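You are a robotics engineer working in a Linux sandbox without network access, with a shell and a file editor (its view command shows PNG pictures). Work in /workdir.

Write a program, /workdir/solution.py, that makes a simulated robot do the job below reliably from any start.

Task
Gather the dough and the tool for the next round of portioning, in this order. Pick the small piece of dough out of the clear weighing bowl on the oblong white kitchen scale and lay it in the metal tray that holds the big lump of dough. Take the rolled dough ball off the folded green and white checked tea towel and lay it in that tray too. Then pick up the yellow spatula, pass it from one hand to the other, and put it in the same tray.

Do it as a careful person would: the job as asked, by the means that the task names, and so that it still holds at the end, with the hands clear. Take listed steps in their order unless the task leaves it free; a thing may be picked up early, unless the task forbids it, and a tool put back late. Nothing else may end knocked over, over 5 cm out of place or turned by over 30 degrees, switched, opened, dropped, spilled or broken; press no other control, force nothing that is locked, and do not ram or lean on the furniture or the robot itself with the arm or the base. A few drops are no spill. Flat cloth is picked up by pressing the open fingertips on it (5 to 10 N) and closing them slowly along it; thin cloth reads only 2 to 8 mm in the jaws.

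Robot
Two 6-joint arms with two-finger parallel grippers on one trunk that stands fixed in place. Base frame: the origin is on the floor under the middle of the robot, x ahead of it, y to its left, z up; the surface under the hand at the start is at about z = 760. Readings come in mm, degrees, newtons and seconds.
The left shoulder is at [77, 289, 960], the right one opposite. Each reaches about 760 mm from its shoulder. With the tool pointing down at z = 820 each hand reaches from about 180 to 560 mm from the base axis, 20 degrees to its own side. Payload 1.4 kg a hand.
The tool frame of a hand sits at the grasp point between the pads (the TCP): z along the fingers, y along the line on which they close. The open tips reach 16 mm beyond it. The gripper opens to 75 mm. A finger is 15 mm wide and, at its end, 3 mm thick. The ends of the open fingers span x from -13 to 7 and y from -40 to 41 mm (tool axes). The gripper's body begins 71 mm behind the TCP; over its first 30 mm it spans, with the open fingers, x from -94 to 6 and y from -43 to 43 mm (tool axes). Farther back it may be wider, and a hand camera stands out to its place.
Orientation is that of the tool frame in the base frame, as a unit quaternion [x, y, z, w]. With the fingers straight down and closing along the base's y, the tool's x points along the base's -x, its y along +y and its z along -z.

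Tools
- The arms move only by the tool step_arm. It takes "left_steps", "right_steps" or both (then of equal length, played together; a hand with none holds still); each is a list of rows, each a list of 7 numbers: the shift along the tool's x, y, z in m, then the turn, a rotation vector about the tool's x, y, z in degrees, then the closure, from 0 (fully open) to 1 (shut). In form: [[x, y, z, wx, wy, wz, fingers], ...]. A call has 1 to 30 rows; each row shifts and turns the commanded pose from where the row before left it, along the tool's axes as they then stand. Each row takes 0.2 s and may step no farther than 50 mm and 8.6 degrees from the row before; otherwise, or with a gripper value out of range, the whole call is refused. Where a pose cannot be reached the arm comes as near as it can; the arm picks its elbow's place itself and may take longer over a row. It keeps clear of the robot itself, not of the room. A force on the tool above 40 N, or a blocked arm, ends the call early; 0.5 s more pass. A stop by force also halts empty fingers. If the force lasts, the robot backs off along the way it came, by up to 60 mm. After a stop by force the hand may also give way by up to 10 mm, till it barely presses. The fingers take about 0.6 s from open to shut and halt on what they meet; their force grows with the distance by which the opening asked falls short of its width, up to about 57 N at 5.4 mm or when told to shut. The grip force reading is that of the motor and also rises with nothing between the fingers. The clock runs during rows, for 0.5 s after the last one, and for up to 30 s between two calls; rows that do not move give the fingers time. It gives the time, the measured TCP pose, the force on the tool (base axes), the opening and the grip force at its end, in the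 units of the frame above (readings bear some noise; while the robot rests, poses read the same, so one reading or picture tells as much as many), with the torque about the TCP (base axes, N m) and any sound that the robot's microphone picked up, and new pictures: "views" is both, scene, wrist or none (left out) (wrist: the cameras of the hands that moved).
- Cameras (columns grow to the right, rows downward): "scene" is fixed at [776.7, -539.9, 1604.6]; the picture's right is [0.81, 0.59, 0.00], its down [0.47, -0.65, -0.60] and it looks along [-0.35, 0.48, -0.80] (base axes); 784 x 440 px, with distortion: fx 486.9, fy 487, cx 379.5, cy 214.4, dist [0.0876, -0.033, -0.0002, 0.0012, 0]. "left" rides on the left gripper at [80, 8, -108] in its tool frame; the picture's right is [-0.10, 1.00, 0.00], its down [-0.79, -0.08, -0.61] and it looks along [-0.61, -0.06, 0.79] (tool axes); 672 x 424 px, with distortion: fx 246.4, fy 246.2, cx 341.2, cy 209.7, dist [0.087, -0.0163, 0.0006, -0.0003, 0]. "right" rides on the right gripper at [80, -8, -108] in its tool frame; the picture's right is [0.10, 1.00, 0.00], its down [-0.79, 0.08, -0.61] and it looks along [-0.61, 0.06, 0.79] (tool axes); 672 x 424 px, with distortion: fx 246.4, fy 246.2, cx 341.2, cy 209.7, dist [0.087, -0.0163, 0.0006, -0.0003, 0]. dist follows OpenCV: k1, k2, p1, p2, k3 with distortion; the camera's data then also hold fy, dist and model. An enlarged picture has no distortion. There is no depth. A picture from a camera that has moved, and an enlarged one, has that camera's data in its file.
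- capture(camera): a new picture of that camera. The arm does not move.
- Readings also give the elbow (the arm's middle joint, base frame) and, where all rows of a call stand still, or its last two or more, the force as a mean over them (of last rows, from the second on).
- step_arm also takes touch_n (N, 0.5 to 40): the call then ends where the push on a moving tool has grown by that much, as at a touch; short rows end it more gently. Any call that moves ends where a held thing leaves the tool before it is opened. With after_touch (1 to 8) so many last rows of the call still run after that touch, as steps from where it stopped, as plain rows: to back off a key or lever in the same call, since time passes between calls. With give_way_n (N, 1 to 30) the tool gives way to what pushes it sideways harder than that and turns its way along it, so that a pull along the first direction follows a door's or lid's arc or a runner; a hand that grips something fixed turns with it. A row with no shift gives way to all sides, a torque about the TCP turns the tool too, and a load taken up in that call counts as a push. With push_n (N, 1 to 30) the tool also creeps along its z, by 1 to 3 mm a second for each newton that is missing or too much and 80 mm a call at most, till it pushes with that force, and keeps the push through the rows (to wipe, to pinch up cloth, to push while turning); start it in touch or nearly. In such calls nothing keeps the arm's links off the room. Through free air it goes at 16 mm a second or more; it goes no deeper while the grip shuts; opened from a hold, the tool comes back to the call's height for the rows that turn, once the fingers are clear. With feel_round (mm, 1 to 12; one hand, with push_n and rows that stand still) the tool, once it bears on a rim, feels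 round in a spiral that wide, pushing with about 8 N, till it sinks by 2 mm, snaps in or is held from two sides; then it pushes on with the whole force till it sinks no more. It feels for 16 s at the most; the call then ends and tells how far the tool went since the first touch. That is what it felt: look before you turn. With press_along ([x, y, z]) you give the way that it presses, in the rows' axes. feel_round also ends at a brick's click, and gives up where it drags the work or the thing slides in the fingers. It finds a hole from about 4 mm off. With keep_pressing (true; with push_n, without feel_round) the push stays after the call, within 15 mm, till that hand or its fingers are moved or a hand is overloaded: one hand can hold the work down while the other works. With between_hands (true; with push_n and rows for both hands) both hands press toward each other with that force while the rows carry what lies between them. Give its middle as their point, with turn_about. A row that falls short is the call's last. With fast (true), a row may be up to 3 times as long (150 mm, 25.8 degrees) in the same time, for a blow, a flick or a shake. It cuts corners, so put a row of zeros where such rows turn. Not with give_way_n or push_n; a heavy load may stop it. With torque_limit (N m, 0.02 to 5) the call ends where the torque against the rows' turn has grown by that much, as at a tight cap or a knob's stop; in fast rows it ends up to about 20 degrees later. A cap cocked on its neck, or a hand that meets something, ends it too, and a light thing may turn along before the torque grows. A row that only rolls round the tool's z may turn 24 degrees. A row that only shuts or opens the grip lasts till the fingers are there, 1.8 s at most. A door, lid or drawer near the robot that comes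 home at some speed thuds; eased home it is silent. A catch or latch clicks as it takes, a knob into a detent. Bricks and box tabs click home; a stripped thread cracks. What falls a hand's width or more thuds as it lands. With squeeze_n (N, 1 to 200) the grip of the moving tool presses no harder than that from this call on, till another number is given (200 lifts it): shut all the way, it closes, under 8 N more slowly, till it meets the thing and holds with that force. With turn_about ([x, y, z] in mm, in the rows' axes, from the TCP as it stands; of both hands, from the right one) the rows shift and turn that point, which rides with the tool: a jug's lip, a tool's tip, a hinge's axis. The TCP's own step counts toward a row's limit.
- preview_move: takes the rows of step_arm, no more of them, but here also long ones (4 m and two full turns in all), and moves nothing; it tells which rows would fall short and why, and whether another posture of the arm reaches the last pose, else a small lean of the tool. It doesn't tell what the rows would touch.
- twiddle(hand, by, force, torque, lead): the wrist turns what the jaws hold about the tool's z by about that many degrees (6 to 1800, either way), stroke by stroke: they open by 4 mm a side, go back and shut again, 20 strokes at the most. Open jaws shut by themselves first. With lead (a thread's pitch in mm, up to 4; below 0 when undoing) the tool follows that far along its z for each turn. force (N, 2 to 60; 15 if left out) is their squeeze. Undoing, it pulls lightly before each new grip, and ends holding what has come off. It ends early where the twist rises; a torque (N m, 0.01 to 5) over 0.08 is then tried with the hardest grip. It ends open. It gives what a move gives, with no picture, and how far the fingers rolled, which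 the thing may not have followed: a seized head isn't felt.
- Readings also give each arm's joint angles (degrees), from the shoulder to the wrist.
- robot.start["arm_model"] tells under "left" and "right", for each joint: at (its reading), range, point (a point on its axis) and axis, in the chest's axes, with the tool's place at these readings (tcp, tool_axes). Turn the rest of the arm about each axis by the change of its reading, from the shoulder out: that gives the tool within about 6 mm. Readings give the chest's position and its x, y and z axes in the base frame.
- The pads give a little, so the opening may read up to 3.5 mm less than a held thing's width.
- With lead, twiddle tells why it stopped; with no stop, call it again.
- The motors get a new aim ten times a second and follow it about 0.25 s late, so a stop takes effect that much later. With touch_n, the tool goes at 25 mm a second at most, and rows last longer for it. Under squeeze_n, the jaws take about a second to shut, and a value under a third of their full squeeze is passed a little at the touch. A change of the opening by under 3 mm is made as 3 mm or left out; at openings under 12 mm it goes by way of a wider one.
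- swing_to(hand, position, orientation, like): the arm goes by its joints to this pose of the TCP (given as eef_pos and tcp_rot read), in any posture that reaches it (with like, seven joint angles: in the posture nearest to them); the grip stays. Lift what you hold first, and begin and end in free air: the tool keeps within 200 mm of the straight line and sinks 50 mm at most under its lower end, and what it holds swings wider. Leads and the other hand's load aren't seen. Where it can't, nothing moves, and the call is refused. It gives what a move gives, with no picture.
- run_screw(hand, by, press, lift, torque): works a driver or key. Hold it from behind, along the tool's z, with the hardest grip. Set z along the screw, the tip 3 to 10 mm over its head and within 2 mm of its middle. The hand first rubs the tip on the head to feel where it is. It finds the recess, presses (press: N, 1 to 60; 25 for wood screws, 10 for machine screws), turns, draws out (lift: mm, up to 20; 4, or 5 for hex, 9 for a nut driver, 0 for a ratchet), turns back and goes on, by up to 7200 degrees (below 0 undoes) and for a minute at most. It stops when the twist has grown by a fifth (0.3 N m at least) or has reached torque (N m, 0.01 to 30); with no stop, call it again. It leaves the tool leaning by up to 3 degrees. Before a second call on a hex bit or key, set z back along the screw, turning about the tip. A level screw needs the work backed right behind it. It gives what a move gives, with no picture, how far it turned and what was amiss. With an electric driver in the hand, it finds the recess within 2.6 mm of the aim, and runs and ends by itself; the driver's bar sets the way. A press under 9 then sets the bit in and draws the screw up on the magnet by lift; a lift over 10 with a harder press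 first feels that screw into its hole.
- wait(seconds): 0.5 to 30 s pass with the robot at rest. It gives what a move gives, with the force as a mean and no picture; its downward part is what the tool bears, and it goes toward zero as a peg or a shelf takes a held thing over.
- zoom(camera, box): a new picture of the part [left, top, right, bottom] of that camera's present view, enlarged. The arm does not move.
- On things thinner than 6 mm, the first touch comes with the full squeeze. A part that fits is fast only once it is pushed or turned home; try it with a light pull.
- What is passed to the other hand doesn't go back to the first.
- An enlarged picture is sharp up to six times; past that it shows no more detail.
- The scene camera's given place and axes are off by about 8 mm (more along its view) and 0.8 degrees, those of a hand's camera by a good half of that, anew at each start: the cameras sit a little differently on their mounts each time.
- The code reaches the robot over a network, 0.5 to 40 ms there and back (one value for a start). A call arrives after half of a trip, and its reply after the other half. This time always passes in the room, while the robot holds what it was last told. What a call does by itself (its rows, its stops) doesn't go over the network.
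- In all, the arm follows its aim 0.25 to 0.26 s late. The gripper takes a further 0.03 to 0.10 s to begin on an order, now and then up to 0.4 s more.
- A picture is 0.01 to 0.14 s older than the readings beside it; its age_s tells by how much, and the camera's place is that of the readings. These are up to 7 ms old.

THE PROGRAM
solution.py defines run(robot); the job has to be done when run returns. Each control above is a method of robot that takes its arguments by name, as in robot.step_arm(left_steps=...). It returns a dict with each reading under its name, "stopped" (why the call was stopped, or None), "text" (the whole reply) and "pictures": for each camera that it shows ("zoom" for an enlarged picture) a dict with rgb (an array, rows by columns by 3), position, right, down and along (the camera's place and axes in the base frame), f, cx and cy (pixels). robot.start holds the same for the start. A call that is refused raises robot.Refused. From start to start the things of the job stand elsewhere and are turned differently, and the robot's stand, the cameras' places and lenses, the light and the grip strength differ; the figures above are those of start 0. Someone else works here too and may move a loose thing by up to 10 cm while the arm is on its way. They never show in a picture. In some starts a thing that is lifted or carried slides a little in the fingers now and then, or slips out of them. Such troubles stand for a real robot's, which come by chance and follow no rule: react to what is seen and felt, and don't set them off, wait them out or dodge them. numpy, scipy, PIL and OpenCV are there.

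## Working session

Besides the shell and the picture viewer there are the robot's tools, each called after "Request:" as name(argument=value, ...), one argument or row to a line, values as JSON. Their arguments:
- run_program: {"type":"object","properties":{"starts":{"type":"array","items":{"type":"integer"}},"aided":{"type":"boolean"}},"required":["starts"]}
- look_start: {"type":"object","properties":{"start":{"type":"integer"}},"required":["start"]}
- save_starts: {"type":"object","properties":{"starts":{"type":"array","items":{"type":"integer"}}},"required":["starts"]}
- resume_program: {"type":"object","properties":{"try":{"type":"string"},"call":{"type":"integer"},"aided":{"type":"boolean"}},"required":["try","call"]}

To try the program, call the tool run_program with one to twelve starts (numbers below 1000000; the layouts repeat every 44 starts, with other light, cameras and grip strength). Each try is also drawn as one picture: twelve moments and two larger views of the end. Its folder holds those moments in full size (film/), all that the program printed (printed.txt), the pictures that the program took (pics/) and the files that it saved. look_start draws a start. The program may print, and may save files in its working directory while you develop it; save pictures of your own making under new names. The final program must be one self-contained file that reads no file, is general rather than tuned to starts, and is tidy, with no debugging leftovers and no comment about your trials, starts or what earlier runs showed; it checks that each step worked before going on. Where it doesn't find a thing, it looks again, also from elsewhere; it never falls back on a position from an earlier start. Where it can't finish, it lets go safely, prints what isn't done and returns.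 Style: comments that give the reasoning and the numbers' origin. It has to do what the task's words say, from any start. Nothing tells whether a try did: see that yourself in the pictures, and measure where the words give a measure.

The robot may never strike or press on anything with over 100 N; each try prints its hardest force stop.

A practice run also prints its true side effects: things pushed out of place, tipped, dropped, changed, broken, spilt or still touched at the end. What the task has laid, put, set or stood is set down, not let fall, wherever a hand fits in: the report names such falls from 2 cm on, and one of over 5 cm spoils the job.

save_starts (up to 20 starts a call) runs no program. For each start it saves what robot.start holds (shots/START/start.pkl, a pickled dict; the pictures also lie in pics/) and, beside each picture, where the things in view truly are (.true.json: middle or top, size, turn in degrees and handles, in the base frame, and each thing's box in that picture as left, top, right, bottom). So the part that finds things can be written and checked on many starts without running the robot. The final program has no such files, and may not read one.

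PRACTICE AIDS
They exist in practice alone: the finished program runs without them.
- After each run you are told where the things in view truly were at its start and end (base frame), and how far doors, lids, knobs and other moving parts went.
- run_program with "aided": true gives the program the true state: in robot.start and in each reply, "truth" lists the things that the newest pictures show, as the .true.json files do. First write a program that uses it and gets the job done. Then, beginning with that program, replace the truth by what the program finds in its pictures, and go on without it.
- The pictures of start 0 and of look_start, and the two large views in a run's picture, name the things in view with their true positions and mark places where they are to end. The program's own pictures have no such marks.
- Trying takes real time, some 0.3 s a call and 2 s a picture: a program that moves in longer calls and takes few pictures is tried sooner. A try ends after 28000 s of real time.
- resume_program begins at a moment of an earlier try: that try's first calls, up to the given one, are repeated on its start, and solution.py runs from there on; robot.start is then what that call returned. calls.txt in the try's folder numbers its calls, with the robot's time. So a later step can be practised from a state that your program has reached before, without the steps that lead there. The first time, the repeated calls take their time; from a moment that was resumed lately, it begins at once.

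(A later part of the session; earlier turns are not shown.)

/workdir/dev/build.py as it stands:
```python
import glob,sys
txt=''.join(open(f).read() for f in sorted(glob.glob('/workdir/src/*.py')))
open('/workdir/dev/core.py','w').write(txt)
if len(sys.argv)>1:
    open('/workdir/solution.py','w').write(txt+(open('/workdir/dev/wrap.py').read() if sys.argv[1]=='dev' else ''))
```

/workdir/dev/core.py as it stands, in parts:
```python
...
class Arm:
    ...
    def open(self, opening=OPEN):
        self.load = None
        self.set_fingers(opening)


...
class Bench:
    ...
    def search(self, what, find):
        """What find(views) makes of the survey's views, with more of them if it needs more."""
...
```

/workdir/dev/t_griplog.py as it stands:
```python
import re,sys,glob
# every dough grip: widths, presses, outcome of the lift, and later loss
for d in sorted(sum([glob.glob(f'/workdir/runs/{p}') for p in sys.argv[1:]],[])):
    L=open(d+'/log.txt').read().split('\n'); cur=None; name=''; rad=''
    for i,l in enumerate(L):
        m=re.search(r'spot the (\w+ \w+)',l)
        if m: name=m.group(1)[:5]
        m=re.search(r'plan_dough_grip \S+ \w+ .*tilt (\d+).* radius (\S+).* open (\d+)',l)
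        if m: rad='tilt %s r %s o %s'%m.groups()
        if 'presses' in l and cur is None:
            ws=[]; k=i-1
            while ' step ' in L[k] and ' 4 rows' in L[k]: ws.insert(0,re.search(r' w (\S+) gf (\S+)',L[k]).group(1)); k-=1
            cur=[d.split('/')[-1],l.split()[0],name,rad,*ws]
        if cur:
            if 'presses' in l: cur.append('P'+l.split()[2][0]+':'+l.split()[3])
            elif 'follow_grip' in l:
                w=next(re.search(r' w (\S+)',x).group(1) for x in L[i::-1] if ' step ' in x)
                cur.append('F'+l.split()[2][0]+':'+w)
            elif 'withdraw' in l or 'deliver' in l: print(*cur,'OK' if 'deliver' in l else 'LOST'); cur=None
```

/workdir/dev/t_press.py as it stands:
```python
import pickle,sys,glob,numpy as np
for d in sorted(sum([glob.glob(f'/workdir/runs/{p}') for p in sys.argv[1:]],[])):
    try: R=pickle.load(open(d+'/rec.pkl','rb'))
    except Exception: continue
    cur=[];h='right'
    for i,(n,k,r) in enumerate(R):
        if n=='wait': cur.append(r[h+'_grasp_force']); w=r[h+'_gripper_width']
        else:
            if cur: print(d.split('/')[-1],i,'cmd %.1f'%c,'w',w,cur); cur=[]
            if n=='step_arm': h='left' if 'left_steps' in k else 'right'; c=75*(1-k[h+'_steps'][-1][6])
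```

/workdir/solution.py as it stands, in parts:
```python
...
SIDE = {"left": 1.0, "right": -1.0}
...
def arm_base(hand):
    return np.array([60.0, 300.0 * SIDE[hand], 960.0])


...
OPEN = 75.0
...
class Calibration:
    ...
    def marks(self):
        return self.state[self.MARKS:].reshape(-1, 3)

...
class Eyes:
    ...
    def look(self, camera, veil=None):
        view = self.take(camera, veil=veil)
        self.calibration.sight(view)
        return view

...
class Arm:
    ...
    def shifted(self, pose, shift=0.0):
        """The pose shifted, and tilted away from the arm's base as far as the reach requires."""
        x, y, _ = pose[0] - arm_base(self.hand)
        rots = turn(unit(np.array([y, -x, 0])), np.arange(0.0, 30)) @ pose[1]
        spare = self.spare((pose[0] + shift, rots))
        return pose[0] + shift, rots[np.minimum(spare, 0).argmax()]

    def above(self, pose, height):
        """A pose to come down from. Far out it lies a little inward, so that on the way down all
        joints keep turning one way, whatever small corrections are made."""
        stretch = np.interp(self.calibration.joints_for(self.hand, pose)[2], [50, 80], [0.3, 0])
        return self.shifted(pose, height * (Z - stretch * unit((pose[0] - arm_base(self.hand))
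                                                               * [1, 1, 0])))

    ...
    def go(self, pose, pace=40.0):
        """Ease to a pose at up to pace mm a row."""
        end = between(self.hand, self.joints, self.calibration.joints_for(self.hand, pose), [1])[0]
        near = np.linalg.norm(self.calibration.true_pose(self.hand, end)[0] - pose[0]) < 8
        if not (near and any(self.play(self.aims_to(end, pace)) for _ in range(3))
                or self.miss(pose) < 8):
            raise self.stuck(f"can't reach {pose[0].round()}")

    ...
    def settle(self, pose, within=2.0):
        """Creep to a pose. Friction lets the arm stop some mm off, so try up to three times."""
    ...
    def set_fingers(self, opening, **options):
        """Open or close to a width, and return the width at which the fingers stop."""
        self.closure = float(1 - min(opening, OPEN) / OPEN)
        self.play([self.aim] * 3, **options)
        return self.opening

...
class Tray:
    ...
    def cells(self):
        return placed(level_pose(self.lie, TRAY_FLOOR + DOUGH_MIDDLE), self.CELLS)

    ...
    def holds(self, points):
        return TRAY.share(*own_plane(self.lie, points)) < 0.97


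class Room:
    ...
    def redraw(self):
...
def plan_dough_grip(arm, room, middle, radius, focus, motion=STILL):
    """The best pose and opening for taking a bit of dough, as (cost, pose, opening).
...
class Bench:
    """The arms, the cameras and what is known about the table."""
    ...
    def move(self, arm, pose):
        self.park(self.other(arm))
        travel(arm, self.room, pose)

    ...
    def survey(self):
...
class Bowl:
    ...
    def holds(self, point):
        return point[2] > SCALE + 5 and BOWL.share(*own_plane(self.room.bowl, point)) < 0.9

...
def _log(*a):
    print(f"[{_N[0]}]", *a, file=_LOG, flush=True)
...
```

```bash
cd /workdir; python dev/t_griplog.py '039*' '040*' '043*'
```

```text
039_start10 [52] piece tilt 30 r 12.2 o 39 24.0 19.8 PT:19.8 FT:19.8 FT:19.8 FT:19.8 OK
039_start10 [82] dough tilt 0 r 13.9 o 42 28.2 23.0 PT:23.0 FT:23.0 FT:23.0 FT:23.0 OK
039_start11 [34] piece tilt 30 r 12.2 o 39 25.0 19.9 PT:19.9 FT:19.9 FT:19.9 FT:19.9 OK
039_start11 [70] dough tilt 0 r 13.7 o 41 26.9 23.0 PT:23.0 FT:23.0 FT:23.0 FT:23.0 OK
039_start12 [33] piece tilt 30 r 12.4 o 39 25.1 20.1 PT:20.1 FT:20.1 FT:20.1 FT:20.1 OK
039_start12 [64] dough tilt 0 r 13.7 o 41 27.1 23.1 PT:23.1 FT:23.1 FT:23.1 FT:23.1 OK
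039_start15 [33] piece tilt 30 r 12.4 o 40 25.1 20.1 PT:20.1 FT:20.1 FT:20.1 FT:20.1 OK
039_start15 [62] dough tilt 0 r 13.9 o 42 28.1 23.1 PT:23.1 FT:23.1 FT:23.1 FT:23.1 OK
039_start20 [34] piece tilt 33 r 12.5 o 39 25.2 20.0 PT:20.0 FT:20.0 FT:20.0 FT:20.0 OK
039_start20 [66] dough tilt 0 r 14.0 o 42 28.1 22.9 PT:22.9 FT:22.9 FT:22.9 FT:22.9 OK
039_start23 [34] piece tilt 33 r 12.2 o 39 24.1 20.1 PT:20.1 FT:20.1 FT:20.1 FT:20.1 OK
039_start23 [63] dough tilt 0 r 14.0 o 42 28.1 23.4 PT:23.4 FT:23.4 FT:23.1 FT:23.1 OK
039_start34 [37] piece tilt 6 r 12.1 o 38 24.1 20.3 PT:20.3 FT:20.3 FT:20.3 LOST
039_start34 [71] piece tilt 6 r 11.6 o 37 23.1 18.9 PT:18.9 FT:18.9 FT:18.9 FT:18.9 OK
039_start34 [105] dough tilt 15 r 14.1 o 43 28.0 24.1 PF:24.1 PT:19.2 FT:19.2 FT:18.9 FT:18.9 OK
039_start76 [71] piece tilt 42 r 12.4 o 39 24.5 20.6 PT:20.6 FF:20.6 LOST
039_start76 [94] piece tilt 42 r 12.3 o 39 24.5 20.6 PT:20.6 FF:20.6 LOST
039_start76 [117] piece tilt 42 r 12.2 o 39 24.5 19.6 PT:19.6 FF:19.6 LOST
039_start76 [140] piece tilt 42 r 12.2 o 39 24.5 19.6 PT:19.6 FF:19.6 LOST
039_start76 [168] piece tilt 39 r 12.0 o 39 23.4 20.6 PF:20.6 PT:16.8 FF:16.8 LOST
039_start76 [195] piece tilt 39 r 11.3 o 37 22.8 17.8 PT:17.8 FF:17.8 LOST
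039_start76 [220] piece tilt 39 r 11.3 o 37 22.8 17.8 PT:17.8 FF:17.8 LOST
039_start76 [264] piece tilt 37 r 11.4 o 37 23.1 17.8 PT:17.8 FT:17.8 FF:17.8 LOST
039_start8 [34] piece tilt 33 r 12.3 o 39 25.0 20.1 PT:20.1 FT:20.1 FT:20.1 FT:20.1 OK
039_start8 [69] dough tilt 0 r 13.9 o 42 28.1 23.0 PF:23.0 PT:19.0 FT:19.0 FT:19.0 FT:19.0 OK
039_start83 [45] piece tilt 9 r 12.1 o 38 24.0 19.9 PF:19.9 PT:16.9 FT:16.9 FF:16.9 LOST
039_start83 [140] dough tilt 0 r 14.2 o 43 29.5 24.6 PT:24.6 FF:24.6 LOST
039_start83 [179] dough tilt 27 r 13.9 o 42 28.2 23.2 PT:23.2 FT:23.2 FT:23.2 FT:23.2 OK
040_start26 [35] piece tilt 30 r 12.5 o 39 25.0 21.0 PT:21.0 FT:21.0 FT:21.0 FT:10.2 OK
040_start26 [64] dough tilt 0 r 13.9 o 42 28.2 23.4 PT:23.4 FT:23.4 FT:23.2 FT:11.5 OK
040_start27 [36] piece tilt 30 r 12.3 o 39 25.1 20.1 PT:20.1 FT:20.1 FT:20.1 FT:8.6 OK
040_start27 [74] dough tilt 0 r 14.0 o 42 27.7 23.1 PF:23.1 PF:20.1 PF:17.2 PT:13.5 FT:13.5 FT:13.5 FT:9.2 OK
040_start76 [73] piece tilt 39 r 12.4 o 39 24.5 20.6 PT:20.6 FT:20.6 FT:20.6 FT:9.8 OK
040_start76 [102] dough tilt 30 r 13.8 o 42 27.6 22.8 PT:22.8 FT:22.8 FT:22.8 FT:8.8 OK
040_start83 [37] piece tilt 9 r 12.2 o 38 24.0 20.1 PT:20.1 FT:20.1 FT:20.1 FT:12.3 OK
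040_start83 [75] dough tilt 27 r 14.2 o 42 28.1 23.8 PF:23.8 PT:19.9 FT:19.9 FT:19.9 FF:0.0 LOST
040_start83 [109] dough tilt 24 r 12.7 o 39 25.2 21.4 PT:21.4 FT:21.4 FF:21.1 LOST
040_start83 [132] dough tilt 24 r 12.6 o 39 25.2 20.2 PT:20.2 FT:20.2 FF:20.2 LOST
040_start83 [153] dough tilt 24 r 12.2 o 38 24.1 20.2 PT:20.2 FT:20.2 FF:20.1 LOST
040_start83 [181] dough tilt 24 r 12.1 o 38 24.0 19.9 PF:19.9 PT:16.2 FT:16.2 FT:16.1 FT:16.1 OK
043_start29 [35] piece tilt 33 r 12.2 o 38 24.0 20.0 PT:20.0 FT:20.0 FT:20.0 FT:20.0 OK
043_start29 [66] dough tilt 0 r 14.1 o 42 28.0 24.0 PT:24.0 FT:24.0 FT:24.0 FT:24.0 OK
043_start30 [37] piece tilt 30 r 12.3 o 39 25.0 20.0 PT:20.0 FT:20.0 FT:20.0 FT:20.0 OK
043_start30 [72] dough tilt 0 r 14.1 o 42 28.0 24.0 PF:24.0 PT:21.2 FT:21.2 FF:21.2 LOST
043_start30 [98] dough tilt 0 r 12.3 o 39 27.0 22.2 18.5 PT:18.5 FT:18.5 FF:18.5 LOST
043_start30 [120] dough tilt 0 r 10.9 o 36 24.0 19.0 15.2 PT:15.2 FT:15.2 FT:15.0 FT:15.0 OK
043_start32 [72] piece tilt 39 r 12.4 o 39 24.8 19.8 PT:19.8 FT:19.8 FT:19.8 FT:19.8 OK
043_start32 [100] dough tilt 30 r 14.0 o 42 28.1 21.8 PT:21.8 FT:21.8 FT:21.8 FT:21.8 OK
043_start33 [40] piece tilt 33 r 12.1 o 38 24.0 19.7 PF:19.7 PF:15.9 FT:11.9 FT:8.1 FT:8.1 OK
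043_start33 [77] dough tilt 0 r 14.0 o 42 28.1 23.2 PT:23.2 FT:23.2 FT:23.0 FT:23.0 OK
043_start35 [66] piece tilt 33 r 12.6 o 40 25.1 21.0 PT:21.0 FT:21.0 FF:21.0 LOST
043_start35 [98] piece tilt 39 r 11.6 o 37 26.0 22.1 17.2 PT:17.2 FT:17.2 FT:17.1 FT:17.1 OK
043_start35 [126] dough tilt 0 r 14.1 o 42 28.1 24.1 PT:24.1 FT:24.1 FT:24.1 FT:24.1 OK
043_start36 [37] piece tilt 33 r 12.2 o 39 25.0 20.0 PT:20.0 FT:20.0 FT:20.0 FT:20.0 OK
043_start36 [64] dough tilt 0 r 13.8 o 42 28.0 23.0 PT:23.0 FT:23.0 FT:23.0 FT:23.0 OK
043_start38 [40] piece tilt 33 r 12.3 o 39 25.0 19.9 PF:19.9 PF:17.0 PT:13.4 FT:13.4 FT:13.2 FT:13.2 OK
043_start38 [84] dough tilt 0 r 13.8 o 42 28.1 23.0 PT:23.0 FT:23.0 FT:23.0 FT:23.0 OK
043_start49 [76] piece tilt 43 r 12.3 o 39 24.5 20.5 PF:20.5 PT:16.7 FT:16.7 FT:16.7 FT:16.7 OK
043_start49 [111] dough tilt 33 r 13.7 o 42 27.9 22.9 PT:22.9 FT:22.9 FT:22.9 FT:22.9 OK
043_start51 [85] piece tilt 30 r 12.1 o 39 24.0 20.2 PF:20.2 PF:17.5 PF:12.2 FF:12.4 FF:0.2 LOST
043_start61 [72] piece tilt 27 r 12.0 o 46 29.6 25.0 20.7 PT:20.7 FT:20.7 FF:20.7 LOST
043_start61 [100] piece tilt 24 r 5.8 o 51 35.9 30.8 26.9 22.6 17.9 13.7 PT:13.7 FT:13.7 FT:13.7 FT:13.7 OK
043_start61 [130] dough tilt 0 r 13.9 o 42 27.7 23.8 PT:23.8 FT:23.8 FT:23.8 FT:23.8 OK
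043_start69 [54] piece tilt 36 r 12.5 o 39 24.8 20.8 PT:20.8 FT:20.8 FF:20.8 LOST
043_start69 [87] piece tilt 39 r 12.5 o 39 26.7 21.9 17.8 PF:17.8 PT:14.0 FT:14.0 FT:13.8 FT:13.8 OK
043_start69 [122] dough tilt 21 r 13.5 o 41 27.0 23.2 PT:23.2 FT:23.2 FF:23.2 LOST
043_start69 [154] dough tilt 21 r 13.1 o 40 28.9 24.0 19.7 PF:19.7 PT:15.9 FT:15.9 FT:15.9 FT:15.9 OK
043_start78 [38] piece tilt 10 r 11.3 o 47 34.0 29.2 25.2 20.4 PT:20.4 FT:20.4 FT:20.4 FT:20.4 OK
```

```bash
cd /workdir; python dev/t_press.py '043*' | cut -c1-120; for r in 30:72 30:98 35:66 61:72 69:54 69:122; do s=${r%:*}; n=${r#*:}; echo "== $r"; awk -v n=$n '{k=substr($1,2)+0} k>=n-12 && k<=n+14' runs/043_start$s/log.txt | grep "settle\|follow_grip\|rows" | cut -c1-130 | tail -9; done
```

```text
043_start29 36 cmd 19.9 w 20.0 [0.2, 0.6]
043_start29 67 cmd 23.6 w 24.0 [0.2, 0.1, 1.0]
043_start30 38 cmd 20.1 w 20.0 [0.2, 0.2, 0.2, 0.5]
043_start30 73 cmd 23.8 w 24.0 [0.1, 0.1, 0.1, 0.1, 0.1, 0.0, 0.0, 0.0]
043_start30 75 cmd 20.5 w 21.2 [0.6]
043_start30 99 cmd 17.7 w 18.5 [0.1, 0.4, 0.3]
043_start30 121 cmd 15.0 w 15.2 [1.8]
043_start32 73 cmd 20.3 w 19.8 [0.4, 0.2, 0.5]
043_start32 101 cmd 23.4 w 21.8 [0.4, 0.4]
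043_start33 41 cmd 19.6 w 19.7 [0.0, 0.0, 0.0, 0.1, 0.1, 0.1, 0.1, 0.1]
043_start33 50 cmd 16.2 w 15.9 [0.1, 0.0, 0.0, 0.1, 0.0, 0.0, 0.0, 0.0]
043_start33 78 cmd 23.5 w 23.2 [1.2]
043_start35 67 cmd 20.9 w 21.0 [0.4, 0.3]
043_start35 99 cmd 17.5 w 17.2 [0.7]
043_start35 127 cmd 23.6 w 24.1 [0.7]
043_start36 38 cmd 20.0 w 20.0 [0.2, 0.3, 0.0, 0.6]
043_start36 65 cmd 23.1 w 23.0 [0.5]
043_start38 41 cmd 20.0 w 19.9 [0.0, 0.1, 0.1, 0.1, 0.0, 0.0, 0.1, 0.2]
043_start38 50 cmd 16.4 w 17.3 [0.1, 0.0, 0.0, 0.0, 0.0, 0.1, 0.1, 0.1]
043_start38 52 cmd 13.5 w 13.4 [0.5]
043_start38 85 cmd 23.0 w 23.0 [0.1, 0.0, 0.2, 0.0, 0.0, 0.4]
043_start49 77 cmd 20.0 w 20.5 [0.0, 0.0, 0.0, 0.0, 0.1, 0.1, 0.0, 0.1]
043_start49 81 cmd 17.0 w 16.7 [0.0, 0.3, 0.4]
043_start49 112 cmd 23.0 w 22.9 [0.0, 0.9]
043_start51 86 cmd 19.8 w 20.2 [0.0, 0.2, 0.0, 0.0, 0.1, 0.0, 0.0, 0.0]
043_start51 95 cmd 16.7 w 17.5 [0.1, 0.1, 0.1, 0.1, 0.0, 0.0, 0.1, 0.0]
043_start51 104 cmd 14.0 w 15.2 [0.1, 0.1, 0.2, 0.0, 0.1, 0.1, 0.1, 0.1]
043_start61 73 cmd 20.6 w 20.7 [0.1, 0.6]
043_start61 101 cmd 13.3 w 13.7 [0.3, 0.7]
043_start61 131 cmd 23.3 w 23.8 [0.0, 0.4, 0.3]
043_start69 55 cmd 20.6 w 20.8 [0.9]
043_start69 88 cmd 17.3 w 17.8 [0.1, 0.1, 0.1, 0.1, 0.0, 0.1, 0.1, 0.0]
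043_start69 91 cmd 14.3 w 14.0 [0.1, 0.5]
043_start69 123 cmd 22.5 w 23.2 [0.1, 0.0, 0.4, 0.3]
043_start69 155 cmd 19.7 w 19.7 [0.0, 0.1, 0.0, 0.1, 0.1, 0.0, 0.1, 0.0]
043_start69 158 cmd 16.2 w 15.9 [0.1, 0.6]
043_start78 39 cmd 20.0 w 20.4 [0.2, 0.2, 0.5]
== 30:72
[76]    step r 12 rows -> [ 381.5 -229.6  833.5] F [ 0.5 -0.9 -2. ] w 21.2 gf 0.0 
[77] follow_grip False [-1.7  0.  10.4] err [-1.5 -6.  41.6] (0.1s)
[78]    step r 4 rows -> [ 382.1 -230.   834.1] F [ 2.7  0.  -1.9] w 36.2 gf 0.1 
[79]    step r 8 rows -> [ 381.1 -230.   858. ] F [ 0.1  0.1 -2.4] w 36.2 gf 0.1 
[80]    step r 17 rows -> [ 229.6 -457.9 1015.6] F [ 0.3 -0.2 -1. ] w 36.2 gf 0.1 
[81]    step r 4 rows -> [ 229.8 -458.  1016.1] F [-0.1  0.9 -2.6] w 75.0 gf 0.0 
[83]    step r 16 rows -> [ 353.8 -217.9 1007.7] F [-3.1 -0.3 -1. ] w 75.0 gf 0.1 
[85]    step r 8 rows -> [ 382.7 -228.7  903.8] F [-4.  -0.7 -1.2] w 75.0 gf 0.1 
[86]    step r 4 rows -> [ 383.  -228.6  903.4] F [-4.4 -0.8  0. ] w 39.0 gf 0.1 
== 30:98
[101] follow_grip False [-1.5  0.  10.5] err [-0.4 -5.8 43. ] (0.1s)
[102]    step r 4 rows -> [ 384.  -230.   837.9] F [ 0.9  1.4 -1.7] w 36.5 gf 0.0 
[103]    step r 8 rows -> [ 385.6 -230.3  863.2] F [ 4.3  0.7 -1.7] w 36.5 gf 0.0 
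[104]    step r 17 rows -> [ 229.9 -458.3 1014.2] F [ 0.7 -0.2 -1.6] w 36.5 gf 0.1 
[105]    step r 4 rows -> [ 230.  -458.3 1014.7] F [ 0.3  0.5 -2. ] w 75.0 gf 0.1 
[107]    step r 16 rows -> [ 354.9 -217.2 1007.7] F [-2.6 -0.4 -0.3] w 75.0 gf 0.1 
[109]    step r 8 rows -> [ 383.  -228.8  903.2] F [-3.  -0.5  0.2] w 75.0 gf 0.0 
[110]    step r 4 rows -> [ 383.8 -229.9  902.8] F [-3.3 -0.7  0.3] w 36.0 gf 0.0 
[112]    step r 11 rows -> [ 381.7 -230.7  856.4] F [-0.4  0.   1.7] w 36.0 gf 0.1 
== 35:66
[69] follow_grip False [ 3.7  0.  13.6] err [-36.   6.  42.] (0.1s)
[70]    step r 4 rows -> [ 651.1 -384.4  877.8] F [ 8.4 -2.1  0. ] w 36.0 gf 0.1 
[71]    step r 8 rows -> [ 638.6 -389.5  896.5] F [ 5.9 -0.6  0. ] w 36.0 gf 0.1 
[72]    step r 23 rows -> [ 228.2 -474.9 1018.3] F [ 2.9 -1.3  0.7] w 36.0 gf 0.0 
[73]    step r 4 rows -> [ 227.1 -474.3 1018.5] F [ 1.1 -2.   1. ] w 75.0 gf 0.0 
[76]    step r 20 rows -> [ 598.3 -396.3 1016.6] F [-11.6   2.1  -4.2] w 75.0 gf 0.0 
[78]    step r 4 rows -> [ 599.2 -396.7 1019.1] F [-10.6   1.6  -5.8] w 75.0 gf 0.0 
[79]    step r 8 rows -> [ 584.4 -393.1 1051.9] F [-8.4  1.  -4.6] w 75.0 gf 0.0 
[80]    step r 20 rows -> [ 226.1 -475.1 1018. ] F [ 3.  -2.4  1.8] w 75.0 gf 0.2 
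== 61:72
[75] follow_grip False [ 2.4  0.  11.4] err [ 5.3  7.3 24.6] (0.1s)
[76]    step r 4 rows -> [ 637.4 -338.1  869.8] F [ 7.4 -1.1  0.8] w 35.9 gf 0.0 
[77]    step r 8 rows -> [ 624.3 -335.6  885.2] F [ 5.  -1.1 -1.3] w 35.9 gf 0.1 
[78]    step r 6 rows -> [ 624.4 -336.6  913.6] F [-1.1 -0.2 -0.8] w 35.9 gf 0.1 
[79]    step r 23 rows -> [ 214.5 -472.6 1017.2] F [ 2.3 -0.8  1.5] w 35.9 gf 0.1 
[80]    step r 4 rows -> [ 213.7 -472.3 1016.7] F [ 2.5 -0.8  1.4] w 74.9 gf 0.0 
[83]    step r 19 rows -> [ 552.4 -387.4 1017.5] F [-5.8 -1.  -2.4] w 74.9 gf 0.0 
[85]    step r 8 rows -> [ 608.  -353.9  935.5] F [-10.5   0.6  -2.9] w 74.9 gf 0.1 
[86]    step r 4 rows -> [ 606.8 -353.3  930. ] F [ 2.9 -0.1  1.1] w 50.7 gf 0.1 
== 69:54
[57] follow_grip False [ 7.6 -0.  14.6] err [-13.7   2.   36.9] (0.1s)
[58]    step l 4 rows -> [654.  156.6 860.6] F [-0.8  0.  -0.5] w 35.9 gf 0.0 
[59]    step l 8 rows -> [638.3 164.1 877.9] F [ 8.6 -2.7  0.1] w 35.9 gf 0.1 
[60]    step l 5 rows -> [638.2 164.3 893.7] F [ 1.2  0.  -1.1] w 35.9 gf 0.0 
[61]    step l 28 rows -> [ 224.   467.7 1014.3] F [1.7 0.7 0.5] w 35.9 gf 0.0 
[62]    step l 4 rows -> [ 223.2  467.9 1014.5] F [ 1.5  0.2 -0.6] w 74.8 gf 0.1 
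[65]    step l 24 rows -> [ 566.5  167.  1005.5] F [-6.8  2.6 -3.7] w 74.8 gf 0.1 
[67]    step l 8 rows -> [629.4 160.1 925.8] F [-9.3  0.4 -1.1] w 74.8 gf 0.0 
[68]    step l 4 rows -> [630.1 160.2 926.1] F [ 0.3 -0.7  1.6] w 38.9 gf 0.0 
== 69:122
[125] follow_grip False [ 1.7  0.  12.8] err [-8.2 -1.  39.6] (0.1s)
[126]    step l 4 rows -> [463.5  67.9 836.8] F [ 0.6  0.1 -1.3] w 36.2 gf 0.1 
[127]    step l 8 rows -> [464.   68.6 861.2] F [ 1.1 -1.2 -1.8] w 36.2 gf 0.1 
[128]    step l 30 rows -> [261.7 462.4 999.8] F [2.8 1.4 1.2] w 36.2 gf 0.1 
[129]    step l 9 rows -> [ 223.8  469.4 1015.3] F [1.9 1.4 0.4] w 36.2 gf 0.0 
[130]    step l 4 rows -> [ 223.8  469.3 1015.4] F [1.9 1.3 1.8] w 75.1 gf 0.0 
[132]    step l 22 rows -> [ 397.   110.1 1009. ] F [-3.7  3.2 -3.3] w 75.1 gf 0.0 
[134]    step l 18 rows -> [453.5  76.  903.7] F [-3.   2.9 -0.5] w 75.1 gf 0.1 
[135]    step l 4 rows -> [453.5  76.  903.7] F [-5.8  4.1 -2. ] w 40.0 gf 0.1 
```

```bash
cd /workdir; cat > dev/t_griplog2.py <<'EOF'
import re,sys,glob
rows=[]
for d in sorted(sum([glob.glob(f'/workdir/runs/{p}') for p in sys.argv[1:]],[])):
    L=open(d+'/log.txt').read().split('\n')
    for i,l in enumerate(L):
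        if 'presses True' in l:
            f=[x for x in L[i:i+9] if 'follow_grip' in x]
            st=[x for x in L[i::-1] if 'settle' in x][0]
            nm=[re.search(r'spot the (\w+ \w+)',x).group(1)[:5] for x in L[i::-1] if 'spot the' in x][0]
            tilt=[re.search(r'tilt (\d+)',x).group(1) for x in L[i::-1] if 'plan_dough_grip' in x and 'tilt' in x][0]
            if len(f)<2: continue
            g=lambda x:re.search(r'follow_grip (\w+) \[(.*?)\] err \[(.*?)\]',x).groups()
            a,b=g(f[0]),g(f[1])
            pos=[list(map(float,re.search(r'-> \[(.*?)\]',x).group(1).split())) for x in L[i::-1] if ' step ' in x][:4]
            rows.append((b[0],nm,d.split('/')[-1],l.split()[0],'w',l.split()[3],'tilt',tilt,'pre',a[1].split()[::2],'post',b[1].split()[::2],re.search(r'miss (\[.*?\])',st).group(1),'errz',a[2].split()[2]))
for r in sorted(rows): print(*r)
EOF
python dev/t_griplog2.py '039*' '040*' '043*' | tr -d "',"
```

```text
False dough 040_start83 [109] w 21.4 tilt 24 pre [-3.8 10.4] post [-3.8 10.4] [-1.1  0.8  2.1] errz 0.2
False dough 040_start83 [132] w 20.2 tilt 24 pre [-3.2 10.3] post [-3.2 10.3] [-0.9  0.3  1.7] errz 0.5
False dough 040_start83 [153] w 20.2 tilt 24 pre [-2.5 10.3] post [-2.5 10.3] [0.4 0.1 1.5] errz 0.5
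False dough 043_start30 [74] w 21.2 tilt 0 pre [-1.7 10.4] post [-1.7 10.4] [-0.9  0.2  1.4] errz 0.4
False dough 043_start30 [98] w 18.5 tilt 0 pre [-1.5 10.5] post [-1.5 10.5] [-0.7 -0.   1.6] errz 0.5
False dough 043_start69 [122] w 23.2 tilt 21 pre [1.7 12.8] post [1.7 12.8] [-0.8  0.3  2.2] errz -1.6
False piece 039_start76 [264] w 17.8 tilt 37 pre [9.1 16.1] post [9.1 16.1] [ 2.3 -1.8  6.9] errz 1.3
False piece 039_start83 [47] w 16.9 tilt 9 pre [-2. 9.7] post [-2. 9.7] [-1.8  1.1  0.1] errz -0.4
False piece 043_start35 [66] w 21.0 tilt 33 pre [3.7 13.6] post [3.7 13.6] [ 0.9 -0.5  3.6] errz 2.3
False piece 043_start61 [72] w 20.7 tilt 27 pre [2.4 11.4] post [2.4 11.4] [-0.8 -0.7 -0.5] errz -2.7
False piece 043_start69 [54] w 20.8 tilt 36 pre [7.6 14.6] post [7.6 14.6] [ 1.  -0.2  1.8] errz 0.5
True dough 039_start10 [82] w 23.0 tilt 0 pre [-2.1 9.9] post [-1.9 10.1] [-2.6 -0.4  0. ] errz 0.9
True dough 039_start11 [70] w 23.0 tilt 0 pre [-0.6 8.8] post [-0.5 8.8] [-0.4  0.1 -0.6] errz 0.2
True dough 039_start12 [64] w 23.1 tilt 0 pre [-1.1 10.4] post [-0.7 10.7] [-1.1 -1.2  0.7] errz -0.1
True dough 039_start15 [62] w 23.1 tilt 0 pre [-2.7 9.3] post [-2.5 9.4] [-2.1 -0.2  0.2] errz 0.5
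True dough 039_start20 [66] w 22.9 tilt 0 pre [-2.6 9.4] post [-2.3 9.6] [-1.  -0.2  1. ] errz -0.7
True dough 039_start23 [63] w 23.4 tilt 0 pre [-1.6 11.] post [-1.3 11.1] [-1.4 -0.8  1.5] errz 0.1
True dough 039_start34 [107] w 19.2 tilt 15 pre [-2.1 10.2] post [0. 11.7] [-0.1  0.5  1.4] errz 0.9
True dough 039_start8 [71] w 19.0 tilt 0 pre [-2.6 8.9] post [-2.5 9.] [-1.1  1.1  0.6] errz -0.6
True dough 039_start83 [179] w 23.2 tilt 27 pre [1.3 13.8] post [0.8 13.5] [ 1.4 -0.3  2.3] errz -1.1
True dough 040_start26 [64] w 23.4 tilt 0 pre [-0.6 10.9] post [-0.4 11.1] [-0.5  0.5  1.6] errz 0.1
True dough 040_start27 [94] w 13.5 tilt 0 pre [-0.8 9.7] post [-0.9 9.7] [-0.9 -0.3  0.1] errz -1.5
True dough 040_start76 [102] w 22.8 tilt 30 pre [1. 8.4] post [1.1 8.5] [ 0.4  0.9 -1.1] errz 1.3
True dough 040_start83 [183] w 16.2 tilt 24 pre [-2.7 10.] post [0.3 12.2] [-0.2  1.1  1.3] errz 0.2
True dough 040_start83 [79] w 19.9 tilt 27 pre [-1. 12.2] post [2.7 14.7] [-1.9  0.8  1.8] errz -0.4
True dough 043_start29 [66] w 24.0 tilt 0 pre [-2.3 9.3] post [-1.4 9.9] [-1.1 -1.1  0.6] errz -0.1
True dough 043_start30 [120] w 15.2 tilt 0 pre [-1. 10.7] post [-0.9 10.7] [-0.9  0.4  1.3] errz -1.
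True dough 043_start32 [100] w 21.8 tilt 30 pre [0.1 9.6] post [0.4 9.8] [ 0.2 -0.3 -0.1] errz -0.5
True dough 043_start33 [77] w 23.2 tilt 0 pre [-1.7 9.4] post [-1.4 9.6] [-1.5  0.3  0.1] errz 0.
True dough 043_start35 [126] w 24.1 tilt 0 pre [-1.4 9.8] post [-0.7 10.3] [-1.8 -0.3 -0.1] errz 0.5
True dough 043_start36 [64] w 23.0 tilt 0 pre [-2.1 9.2] post [-1.9 9.4] [-1.  -0.6  0.5] errz -0.9
True dough 043_start38 [84] w 23.0 tilt 0 pre [1.2 9.9] post [1.3 10.] [-0.9 -0.8 -1.3] errz -0.4
True dough 043_start49 [111] w 22.9 tilt 33 pre [-0.2 13.1] post [0.1 13.3] [-1.  -0.4  3.1] errz 0.2
True dough 043_start61 [130] w 23.8 tilt 0 pre [0. 10.2] post [0.2 10.3] [-1.1 -1.4 -0.2] errz -0.4
True dough 043_start69 [157] w 15.9 tilt 21 pre [2.4 12.5] post [3.7 13.3] [ 0.3 -0.8  1.9] errz -2.5
True piece 039_start10 [52] w 19.8 tilt 30 pre [-1. 11.8] post [-0. 12.5] [1.3 0.1 2.5] errz 1.3
True piece 039_start11 [34] w 19.9 tilt 30 pre [2. 10.8] post [2.1 10.9] [ 1.2 -0.7  1.1] errz -0.
True piece 039_start12 [33] w 20.1 tilt 30 pre [4.1 12.9] post [4.3 13.] [ 3.2 -2.3  4.4] errz 1.9
True piece 039_start15 [33] w 20.1 tilt 30 pre [2. 10.2] post [2.2 10.4] [ 1.2 -0.3  0.6] errz 0.9
True piece 039_start20 [34] w 20.0 tilt 33 pre [3.2 12.4] post [3.4 12.5] [ 1.8 -1.1  3.4] errz 0.5
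True piece 039_start23 [34] w 20.1 tilt 33 pre [2.2 14.] post [2.3 14.] [ 0.4 -2.4  3.6] errz -0.1
True piece 039_start34 [37] w 20.3 tilt 6 pre [-0.1 9.9] post [3.4 12.5] [-0.3  1.2  0.3] errz 1.3
True piece 039_start34 [71] w 18.9 tilt 6 pre [-0.6 10.7] post [-0.3 10.9] [-0.9  0.7  0.9] errz 0.9
True piece 039_start8 [34] w 20.1 tilt 33 pre [2.8 11.8] post [2.8 11.7] [ 2.1 -0.6  4.1] errz 1.6
True piece 040_start26 [35] w 21.0 tilt 30 pre [3.8 13.] post [6.7 14.9] [1.2 0.4 4.3] errz 1.5
True piece 040_start27 [36] w 20.1 tilt 30 pre [3.5 10.4] post [3.7 10.6] [2.9 0.3 2.9] errz 1.5
True piece 040_start76 [73] w 20.6 tilt 39 pre [3.2 12.3] post [3.1 12.2] [0.5 0.2 1.6] errz 0.
True piece 040_start83 [37] w 20.1 tilt 9 pre [-2.6 8.9] post [-2.8 8.8] [-1.6  0.9 -0.1] errz 1.3
True piece 043_start29 [35] w 20.0 tilt 33 pre [0.9 12.6] post [0.8 12.6] [-0.2 -1.5  2.4] errz 0.6
True piece 043_start30 [37] w 20.0 tilt 30 pre [3.1 13.7] post [2.7 13.5] [ 0.5 -0.2  4.7] errz 0.3
True piece 043_start32 [72] w 19.8 tilt 39 pre [3.9 13.] post [3.7 12.9] [0.5 0.8 2.8] errz -0.8
True piece 043_start35 [98] w 17.2 tilt 39 pre [4.9 11.8] post [3.5 10.9] [2.6 1.3 3.2] errz -0.8
True piece 043_start36 [37] w 20.0 tilt 33 pre [3.3 13.7] post [3.1 13.6] [ 0.1 -0.7  2.5] errz 0.2
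True piece 043_start38 [51] w 13.4 tilt 33 pre [4.4 10.6] post [4.5 10.7] [ 4.9 -1.7  1.9] errz -1.4
True piece 043_start49 [80] w 16.7 tilt 43 pre [6.9 13.9] post [6.8 13.9] [ 1.2 -0.3  1.2] errz 0.6
True piece 043_start61 [100] w 13.7 tilt 24 pre [4. 13.3] post [3.5 12.9] [-0.  -0.6  1.5] errz -7.4
True piece 043_start69 [90] w 14.0 tilt 39 pre [6.5 12.6] post [5.8 12.1] [3.8 0.8 4.6] errz 1.7
True piece 043_start78 [38] w 20.4 tilt 10 pre [6.6 13.6] post [6.7 13.6] [-0.4 -1.9 -0. ] errz -3.7
```

```bash
cd /workdir; cat > dev/x_grip3.py <<'EOF'


def _run(robot):
    bench = Bench(robot)
    bench.survey()
    cal = bench.calibration
    tray = bench.room.trays[1]
    balls = [m.copy() for m, k in zip(cal.marks, cal.kinds) if k == "dough" and tray.holds(m)]
    dist = lambda m: min(np.linalg.norm((m - arm_base(h))[:2]) for h in SIDE)
    balls = sorted([m for m in balls if 250 < dist(m) < 600], key=dist)[:14]
    n = 0
    for m in balls:
        tray.filled &= np.linalg.norm((tray.cells() - m)[:, :2], axis=1) > 22
        bench.room.redraw()
        arm = min(bench.arms.values(), key=lambda a: np.linalg.norm(m - arm_base(a.hand)))
        cost, pose, opening = plan_dough_grip(arm, bench.room, m, 13.0, np.zeros(3))
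        if cost > 12: continue
        h = arm.hand
        def rows(rs, **k):
            r = robot.step_arm(**{h + "_steps": [[0, 0, z / 1000, 0, 0, 0, float(1 - w / OPEN)] for z, w in rs]}, **k)
            arm.opening = r[h + "_gripper_width"]; arm.closure = float(1 - rs[-1][1] / OPEN)
        try:
            off = pose[0] - m + 1.5 * Z
            bench.move(arm, arm.above(pose, 65)); arm.open(opening)
            arm.go(arm.above(pose, 28), pace=12)
            view = bench.eyes.look(arm.hand)
            m = cal.marks[np.linalg.norm(cal.marks - m, axis=1).argmin()].copy()
            pose = arm.shifted((m + off, pose[1]))
            arm.settle(pose)
            for x in (32, 27.5): arm.set_fingers(x, squeeze_n=200)
            for k in range(4):
                v = VARIANTS[n % len(VARIANTS)]; n += 1
                w0 = arm.opening; w = w0 - 3.6
                if v == "A": rows([(0, w)] * 4, squeeze_n=200)
                if v == "B": rows([(0, w)] * 4, squeeze_n=3)
                if v == "C": rows([(0, w)] * 4, squeeze_n=12)
                if v == "E": rows([(0.01, w0 - 3.6 * t) for t in np.linspace(0.1, 1, 8)], squeeze_n=200)
                if v == "F": rows([(0.01, w)], squeeze_n=200)
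                if v == "G": rows([(0, w)] * 4, squeeze_n=1)
                if v == "H": rows([(0, w0 + 4), (0, w0 + 4), (0, w), (0, w), (0, w)], squeeze_n=200)
                w1 = arm.opening; f = []
                for _ in range(6):
                    r = robot.wait(seconds=0.5); f.append(r[h + "_grasp_force"])
                arm.opening = r[h + "_gripper_width"]
                _log("DATA3", v, k, w0, round(w, 1), w1, arm.opening, f)
                if arm.opening < 14: break
            arm.set_fingers(40, squeeze_n=200)
            arm.go(arm.above(arm.pose, 60), pace=20)
        except Trouble as t:
            print("T", str(t)[:40], end=" | ")
VARIANTS = "ABCEFGH"
EOF
python dev/build.py dev; cat dev/x_grip3.py >> solution.py
```

```text
(no output)
```

Request:
run_program(
  starts=[51,76,33,30],
)

```text
start 51: the program ran to its end; ended at 123 s after 56 calls; force stops 0; side effects: none; picture: runs/044_start51/film.png
truly, at the start (base frame, mm): dough piece middle [743.0, -136.0, 812.0]; work tray top [708.0, 119.0, 763.0], turned -86.0 degrees; dough ball middle [480.0, -30.0, 786.0]; spatula middle [351.0, 207.0, 763.0], turned 172.0 degrees; work tray middle [708.0, 119.0, 774.0], turned -86.0 degrees; folded tea towel middle [455.0, -5.0, 768.0], turned -90.0 degrees; scale zero button middle [632.0, -129.0, 787.0], slid to -0.0 (shut 0.0, open 2.0); dough ball middle [614.0, 347.0, 773.0]
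truly, at the end (base frame, mm): dough piece middle [743.0, -136.0, 812.0]; work tray top [708.0, 119.0, 763.0], turned -86.0 degrees; dough ball middle [480.0, -30.0, 786.0]; spatula middle [351.0, 207.0, 763.0], turned 172.0 degrees; work tray middle [708.0, 119.0, 774.0], turned -86.0 degrees; dough ball middle [614.0, 348.0, 774.0]; dough ball middle [662.0, 344.0, 774.0]; dough ball middle [661.0, 395.0, 772.0]; dough ball middle [674.0, 297.0, 774.0]; dough ball middle [705.0, 348.0, 772.0]; tray of dough balls middle [666.0, 425.0, 774.0], turned -87.0 degrees; dough ball middle [661.0, 439.0, 774.0]; dough ball middle [707.0, 397.0, 773.0]; dough ball middle [720.0, 301.0, 773.0]; dough ball middle [702.0, 453.0, 773.0]; dough ball middle [748.0, 353.0, 773.0]
truly, parts that move: scale zero button slides from 0 (shut) to 2 (open) mm: -0 at the start, -0 to -0 on the way, -0 at the end; scale power button slides from 0 (shut) to 2 (open) mm: -0 at the start, -0 to -0 on the way, -0 at the end

start 76: the program ran to its end; ended at 578 s after 397 calls; force stops 0; side effects: none; picture: runs/044_start76/film.png
truly, at the start (base frame, mm): dough piece middle [763.0, 218.0, 812.0]; work tray top [558.0, 373.0, 763.0], turned -41.0 degrees; dough ball middle [502.0, 106.0, 786.0]; spatula middle [247.0, 198.0, 763.0], turned 50.0 degrees; work tray middle [558.0, 373.0, 774.0], turned -41.0 degrees; dough ball middle [330.0, 468.0, 773.0]; dough ball middle [407.0, 474.0, 774.0]; dough ball middle [366.0, 499.0, 774.0]; dough ball middle [329.0, 535.0, 772.0]; dough ball middle [438.0, 510.0, 773.0]; dough ball middle [393.0, 532.0, 772.0]; dough piece middle [510.0, 410.0, 770.0]; dough ball middle [299.0, 566.0, 774.0]; tray of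 dough balls middle [311.0, 560.0, 774.0], turned -42.0 degrees; dough ball middle [361.0, 568.0, 773.0]; folded tea towel middle [467.0, 106.0, 768.0], turned -45.0 degrees
truly, at the end (base frame, mm): dough piece middle [763.0, 218.0, 812.0]; work tray top [558.0, 373.0, 763.0], turned -41.0 degrees; dough ball middle [502.0, 106.0, 786.0]; spatula middle [247.0, 198.0, 763.0], turned 50.0 degrees; work tray middle [558.0, 373.0, 774.0], turned -41.0 degrees; dough ball middle [422.0, 568.0, 773.0]; dough ball middle [393.0, 535.0, 772.0]; dough ball middle [458.0, 537.0, 773.0]; dough ball middle [441.0, 607.0, 774.0]; dough ball middle [438.0, 512.0, 773.0]; dough ball middle [383.0, 608.0, 774.0]; dough ball middle [361.0, 570.0, 773.0]; dough ball middle [482.0, 569.0, 774.0]; dough ball middle [366.0, 499.0, 775.0]; dough ball middle [401.0, 643.0, 772.0]; dough ball middle [407.0, 477.0, 774.0]
truly, parts that move: scale zero button slides from 0 (shut) to 2 (open) mm: -0 at the start, -0 to -0 on the way, -0 at the end

start 33: the program ran to its end; ended at 607 s after 426 calls; force stops 0; side effects: none; picture: runs/044_start33/film.png
truly, at the start (base frame, mm): dough piece middle [643.0, -336.0, 812.0]; work tray top [608.0, -81.0, 763.0], turned -86.0 degrees; dough ball middle [380.0, -230.0, 786.0]; spatula middle [283.0, 17.0, 763.0], turned -22.0 degrees; work tray middle [608.0, -81.0, 774.0], turned -86.0 degrees; folded tea towel middle [355.0, -205.0, 768.0], turned -90.0 degrees; dough ball middle [514.0, 147.0, 773.0]; dough ball middle [562.0, 144.0, 774.0]; dough ball middle [561.0, 195.0, 772.0]; dough ball middle [574.0, 97.0, 774.0]; dough ball middle [561.0, 239.0, 774.0]; tray of dough balls middle [566.0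, 225.0, 774.0], turned -87.0 degrees; dough ball middle [604.0, 148.0, 772.0]; dough ball middle [562.0, 291.0, 773.0]; dough ball middle [607.0, 197.0, 773.0]; dough ball middle [620.0, 101.0, 773.0]
truly, at the end (base frame, mm): dough piece middle [643.0, -336.0, 812.0]; work tray top [608.0, -81.0, 763.0], turned -86.0 degrees; dough ball middle [380.0, -230.0, 786.0]; spatula middle [283.0, 17.0, 763.0], turned -22.0 degrees; work tray middle [608.0, -81.0, 774.0], turned -86.0 degrees; dough ball middle [606.0, 147.0, 773.0]; dough ball middle [563.0, 147.0, 775.0]; dough ball middle [608.0, 197.0, 774.0]; dough ball middle [648.0, 152.0, 773.0]; dough ball middle [620.0, 100.0, 773.0]; dough ball middle [574.0, 97.0, 774.0]; dough ball middle [563.0, 197.0, 773.0]; dough ball middle [652.0, 103.0, 773.0]; dough ball middle [650.0, 207.0, 773.0]; dough ball middle [515.0, 151.0, 773.0]; tray of dough balls middle [566.0, 225.0, 774.0], turned -87.0 degrees
truly, parts that move: scale zero button slides from 0 (shut) to 2 (open) mm: -0 at the start, -0 to -0 on the way, -0 at the end; scale power button slides from 0 (shut) to 2 (open) mm: -0 at the start, -0 to -0 on the way, -0 at the end

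start 30: the program ran to its end; ended at 397 s after 282 calls; force stops 0; side effects: none; picture: runs/044_start30/film.png
truly, at the start (base frame, mm): dough piece middle [643.0, -336.0, 812.0]; work tray top [608.0, -81.0, 763.0], turned -86.0 degrees; dough ball middle [380.0, -230.0, 786.0]; spatula middle [263.0, 48.0, 763.0], turned 33.0 degrees; work tray middle [608.0, -81.0, 774.0], turned -86.0 degrees; folded tea towel middle [355.0, -205.0, 768.0], turned -90.0 degrees; scale zero button middle [532.0, -328.0, 787.0], slid to -0.0 (shut 0.0, open 2.0); scale power button middle [604.0, -277.0, 787.0], slid to -0.0 (shut 0.0, open 2.0); dough ball middle [514.0, 148.0, 773.0]; dough piece middle [617.0, -97.0, 773.0]; weighing bowl middle [622.0, -378.0, 833.0], turned -144.0 degrees; kitchen scale middle [604.0, -354.0, 780.0], turned -144.0 degrees; dough piece middle [637.0, -125.0, 771.0]; dough piece middle [601.0, -21.0, 770.0]; dough piece middle [647.0, -100.0, 772.0]; dough ball middle [561.0, 145.0, 774.0]
truly, at the end (base frame, mm): dough piece middle [643.0, -336.0, 812.0]; work tray top [608.0, -81.0, 763.0], turned -86.0 degrees; dough ball middle [380.0, -230.0, 786.0]; spatula middle [263.0, 48.0, 763.0], turned 33.0 degrees; work tray middle [608.0, -81.0, 774.0], turned -86.0 degrees; dough ball middle [608.0, 149.0, 773.0]; dough ball middle [562.0, 150.0, 775.0]; dough ball middle [620.0, 107.0, 773.0]; dough ball middle [607.0, 197.0, 773.0]; dough ball middle [648.0, 158.0, 773.0]; dough ball middle [573.0, 95.0, 776.0]; dough ball middle [562.0, 201.0, 772.0]; dough ball middle [652.0, 109.0, 773.0]; dough ball middle [514.0, 155.0, 773.0]; dough ball middle [650.0, 213.0, 773.0]; dough ball middle [690.0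, 171.0, 774.0]
truly, parts that move: scale zero button slides from 0 (shut) to 2 (open) mm: -0 at the start, -0 to -0 on the way, -0 at the end; scale power button slides from 0 (shut) to 2 (open) mm: -0 at the start, -0 to -0 on the way, -0 at the end
```

```bash
cd /workdir; cat > dev/t_data3.py <<'EOF'
import re,sys,glob,collections,numpy as np
D=collections.defaultdict(list)
for d in sorted(sum([glob.glob(f'/workdir/runs/{p}') for p in sys.argv[1:]],[])):
    for l in open(d+'/log.txt'):
        m=re.search(r'DATA3 (\w) (\d) (\S+) (\S+) (\S+) (\S+) (\[.*\])',l)
        if m:
            f=np.array(eval(m.group(7))); D[m.group(1)].append((int(m.group(2)),float(m.group(5))-float(m.group(4)),float(m.group(6))-float(m.group(4)),np.sqrt((f**2).mean()),d[-2:]))
for v,r in sorted(D.items()):
    print(v,len(r),'slack %.2f'%np.mean([x[3]<0.14 for x in r]),' '.join('%d:%+.1f/%+.1f/%.2f'%x[:4] if abs(x[1]-x[2])>.2 else '%d:%+.1f/%.2f'%(x[0],x[1],x[3]) for x in sorted(r,key=lambda x:x[3])))
A=sum(D.values(),[])
for k in range(4): print(k,np.mean([x[3]<0.14 for x in A if x[0]==k]))
for s in set(x[4] for x in A): print(s,np.mean([x[3]<0.14 for x in A if x[4]==s]))
EOF
python dev/t_data3.py '044*'
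```

```text
A 18 slack 0.44 2:+0.8/+1.1/0.04 2:-0.2/0.07 0:-0.4/0.08 0:+0.6/0.08 1:-0.4/0.08 0:-0.4/0.08 3:-0.2/0.10 1:+0.8/0.13 0:-0.3/0.14 0:-0.4/0.28 0:-0.4/0.29 3:+0.4/0.30 0:-0.6/0.33 3:+1.1/-1.0/0.34 2:-0.1/-0.4/0.43 1:-0.4/0.50 3:-0.2/0.64 3:-0.1/0.84
B 17 slack 0.29 3:+0.8/0.07 2:+0.8/0.07 0:+0.4/0.08 1:+0.6/0.09 2:+0.9/0.10 1:-0.2/0.24 0:-0.4/0.33 0:-0.5/0.34 0:+0.4/0.37 1:-0.2/0.42 1:+0.9/0.43 1:-0.6/0.44 1:-0.3/0.44 1:-0.4/0.46 2:-0.4/0.61 3:-1.0/-1.3/0.80 3:-0.1/0.92
C 17 slack 0.71 3:+1.1/0.04 1:+0.8/0.04 2:+0.9/0.06 2:+1.2/0.06 2:+1.1/0.07 1:+1.2/0.07 0:+0.9/0.07 3:+0.9/0.07 2:-0.2/0.07 1:+0.8/0.07 0:+0.8/0.08 2:+1.2/0.09 2:+0.9/0.36 1:+0.8/0.41 0:+0.6/0.51 2:-2.0/+1.2/0.56 3:+1.1/-1.7/1.08
E 17 slack 0.82 1:-0.3/0.04 2:+0.1/0.06 3:+0.1/0.07 0:+0.6/0.07 2:-0.2/0.07 3:+0.3/0.07 3:+0.4/0.07 3:+0.1/0.07 2:-0.2/0.08 1:-0.5/-0.2/0.08 3:+0.0/0.08 0:+0.8/0.08 3:+0.1/0.09 0:+0.7/0.10 2:-0.2/0.20 3:-0.9/0.60 1:+0.8/0.70
F 16 slack 0.19 0:-0.4/0.09 2:-0.2/0.09 3:+1.1/0.11 0:-0.2/0.20 0:-0.2/0.28 1:-0.4/0.28 1:+0.5/0.31 3:+0.4/0.33 1:-0.5/0.40 0:-0.3/0.42 0:-0.4/0.45 0:-0.2/0.54 2:-0.2/0.56 3:-0.2/0.72 3:-0.1/0.74 2:-0.1/1.16
G 15 slack 0.07 0:-0.4/0.04 0:-0.2/-0.6/0.27 2:+0.9/-1.6/0.37 2:-0.2/0.37 1:-0.2/0.38 2:-0.3/0.38 1:-0.4/0.39 0:-0.4/0.45 1:-0.3/0.47 1:-0.9/0.50 1:-1.6/0.54 1:-0.6/0.66 3:-0.3/0.84 3:+3.6/+3.3/1.01 3:-1.8/1.68
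H 15 slack 0.20 0:-0.2/0.07 0:-0.6/0.10 2:+0.6/0.14 0:-0.1/0.29 1:-0.2/0.42 2:-0.2/-0.6/0.51 1:-0.4/0.52 1:-0.2/0.55 2:-0.5/0.58 3:-0.2/0.66 2:-0.4/0.72 2:+0.1/-0.2/0.77 3:-0.2/0.89 3:-0.2/1.06 2:-0.2/1.13
0 0.4482758620689655
1 0.27586206896551724
2 0.4827586206896552
3 0.39285714285714285
76 0.45
30 0.25
33 0.46511627906976744
51 0.25
```

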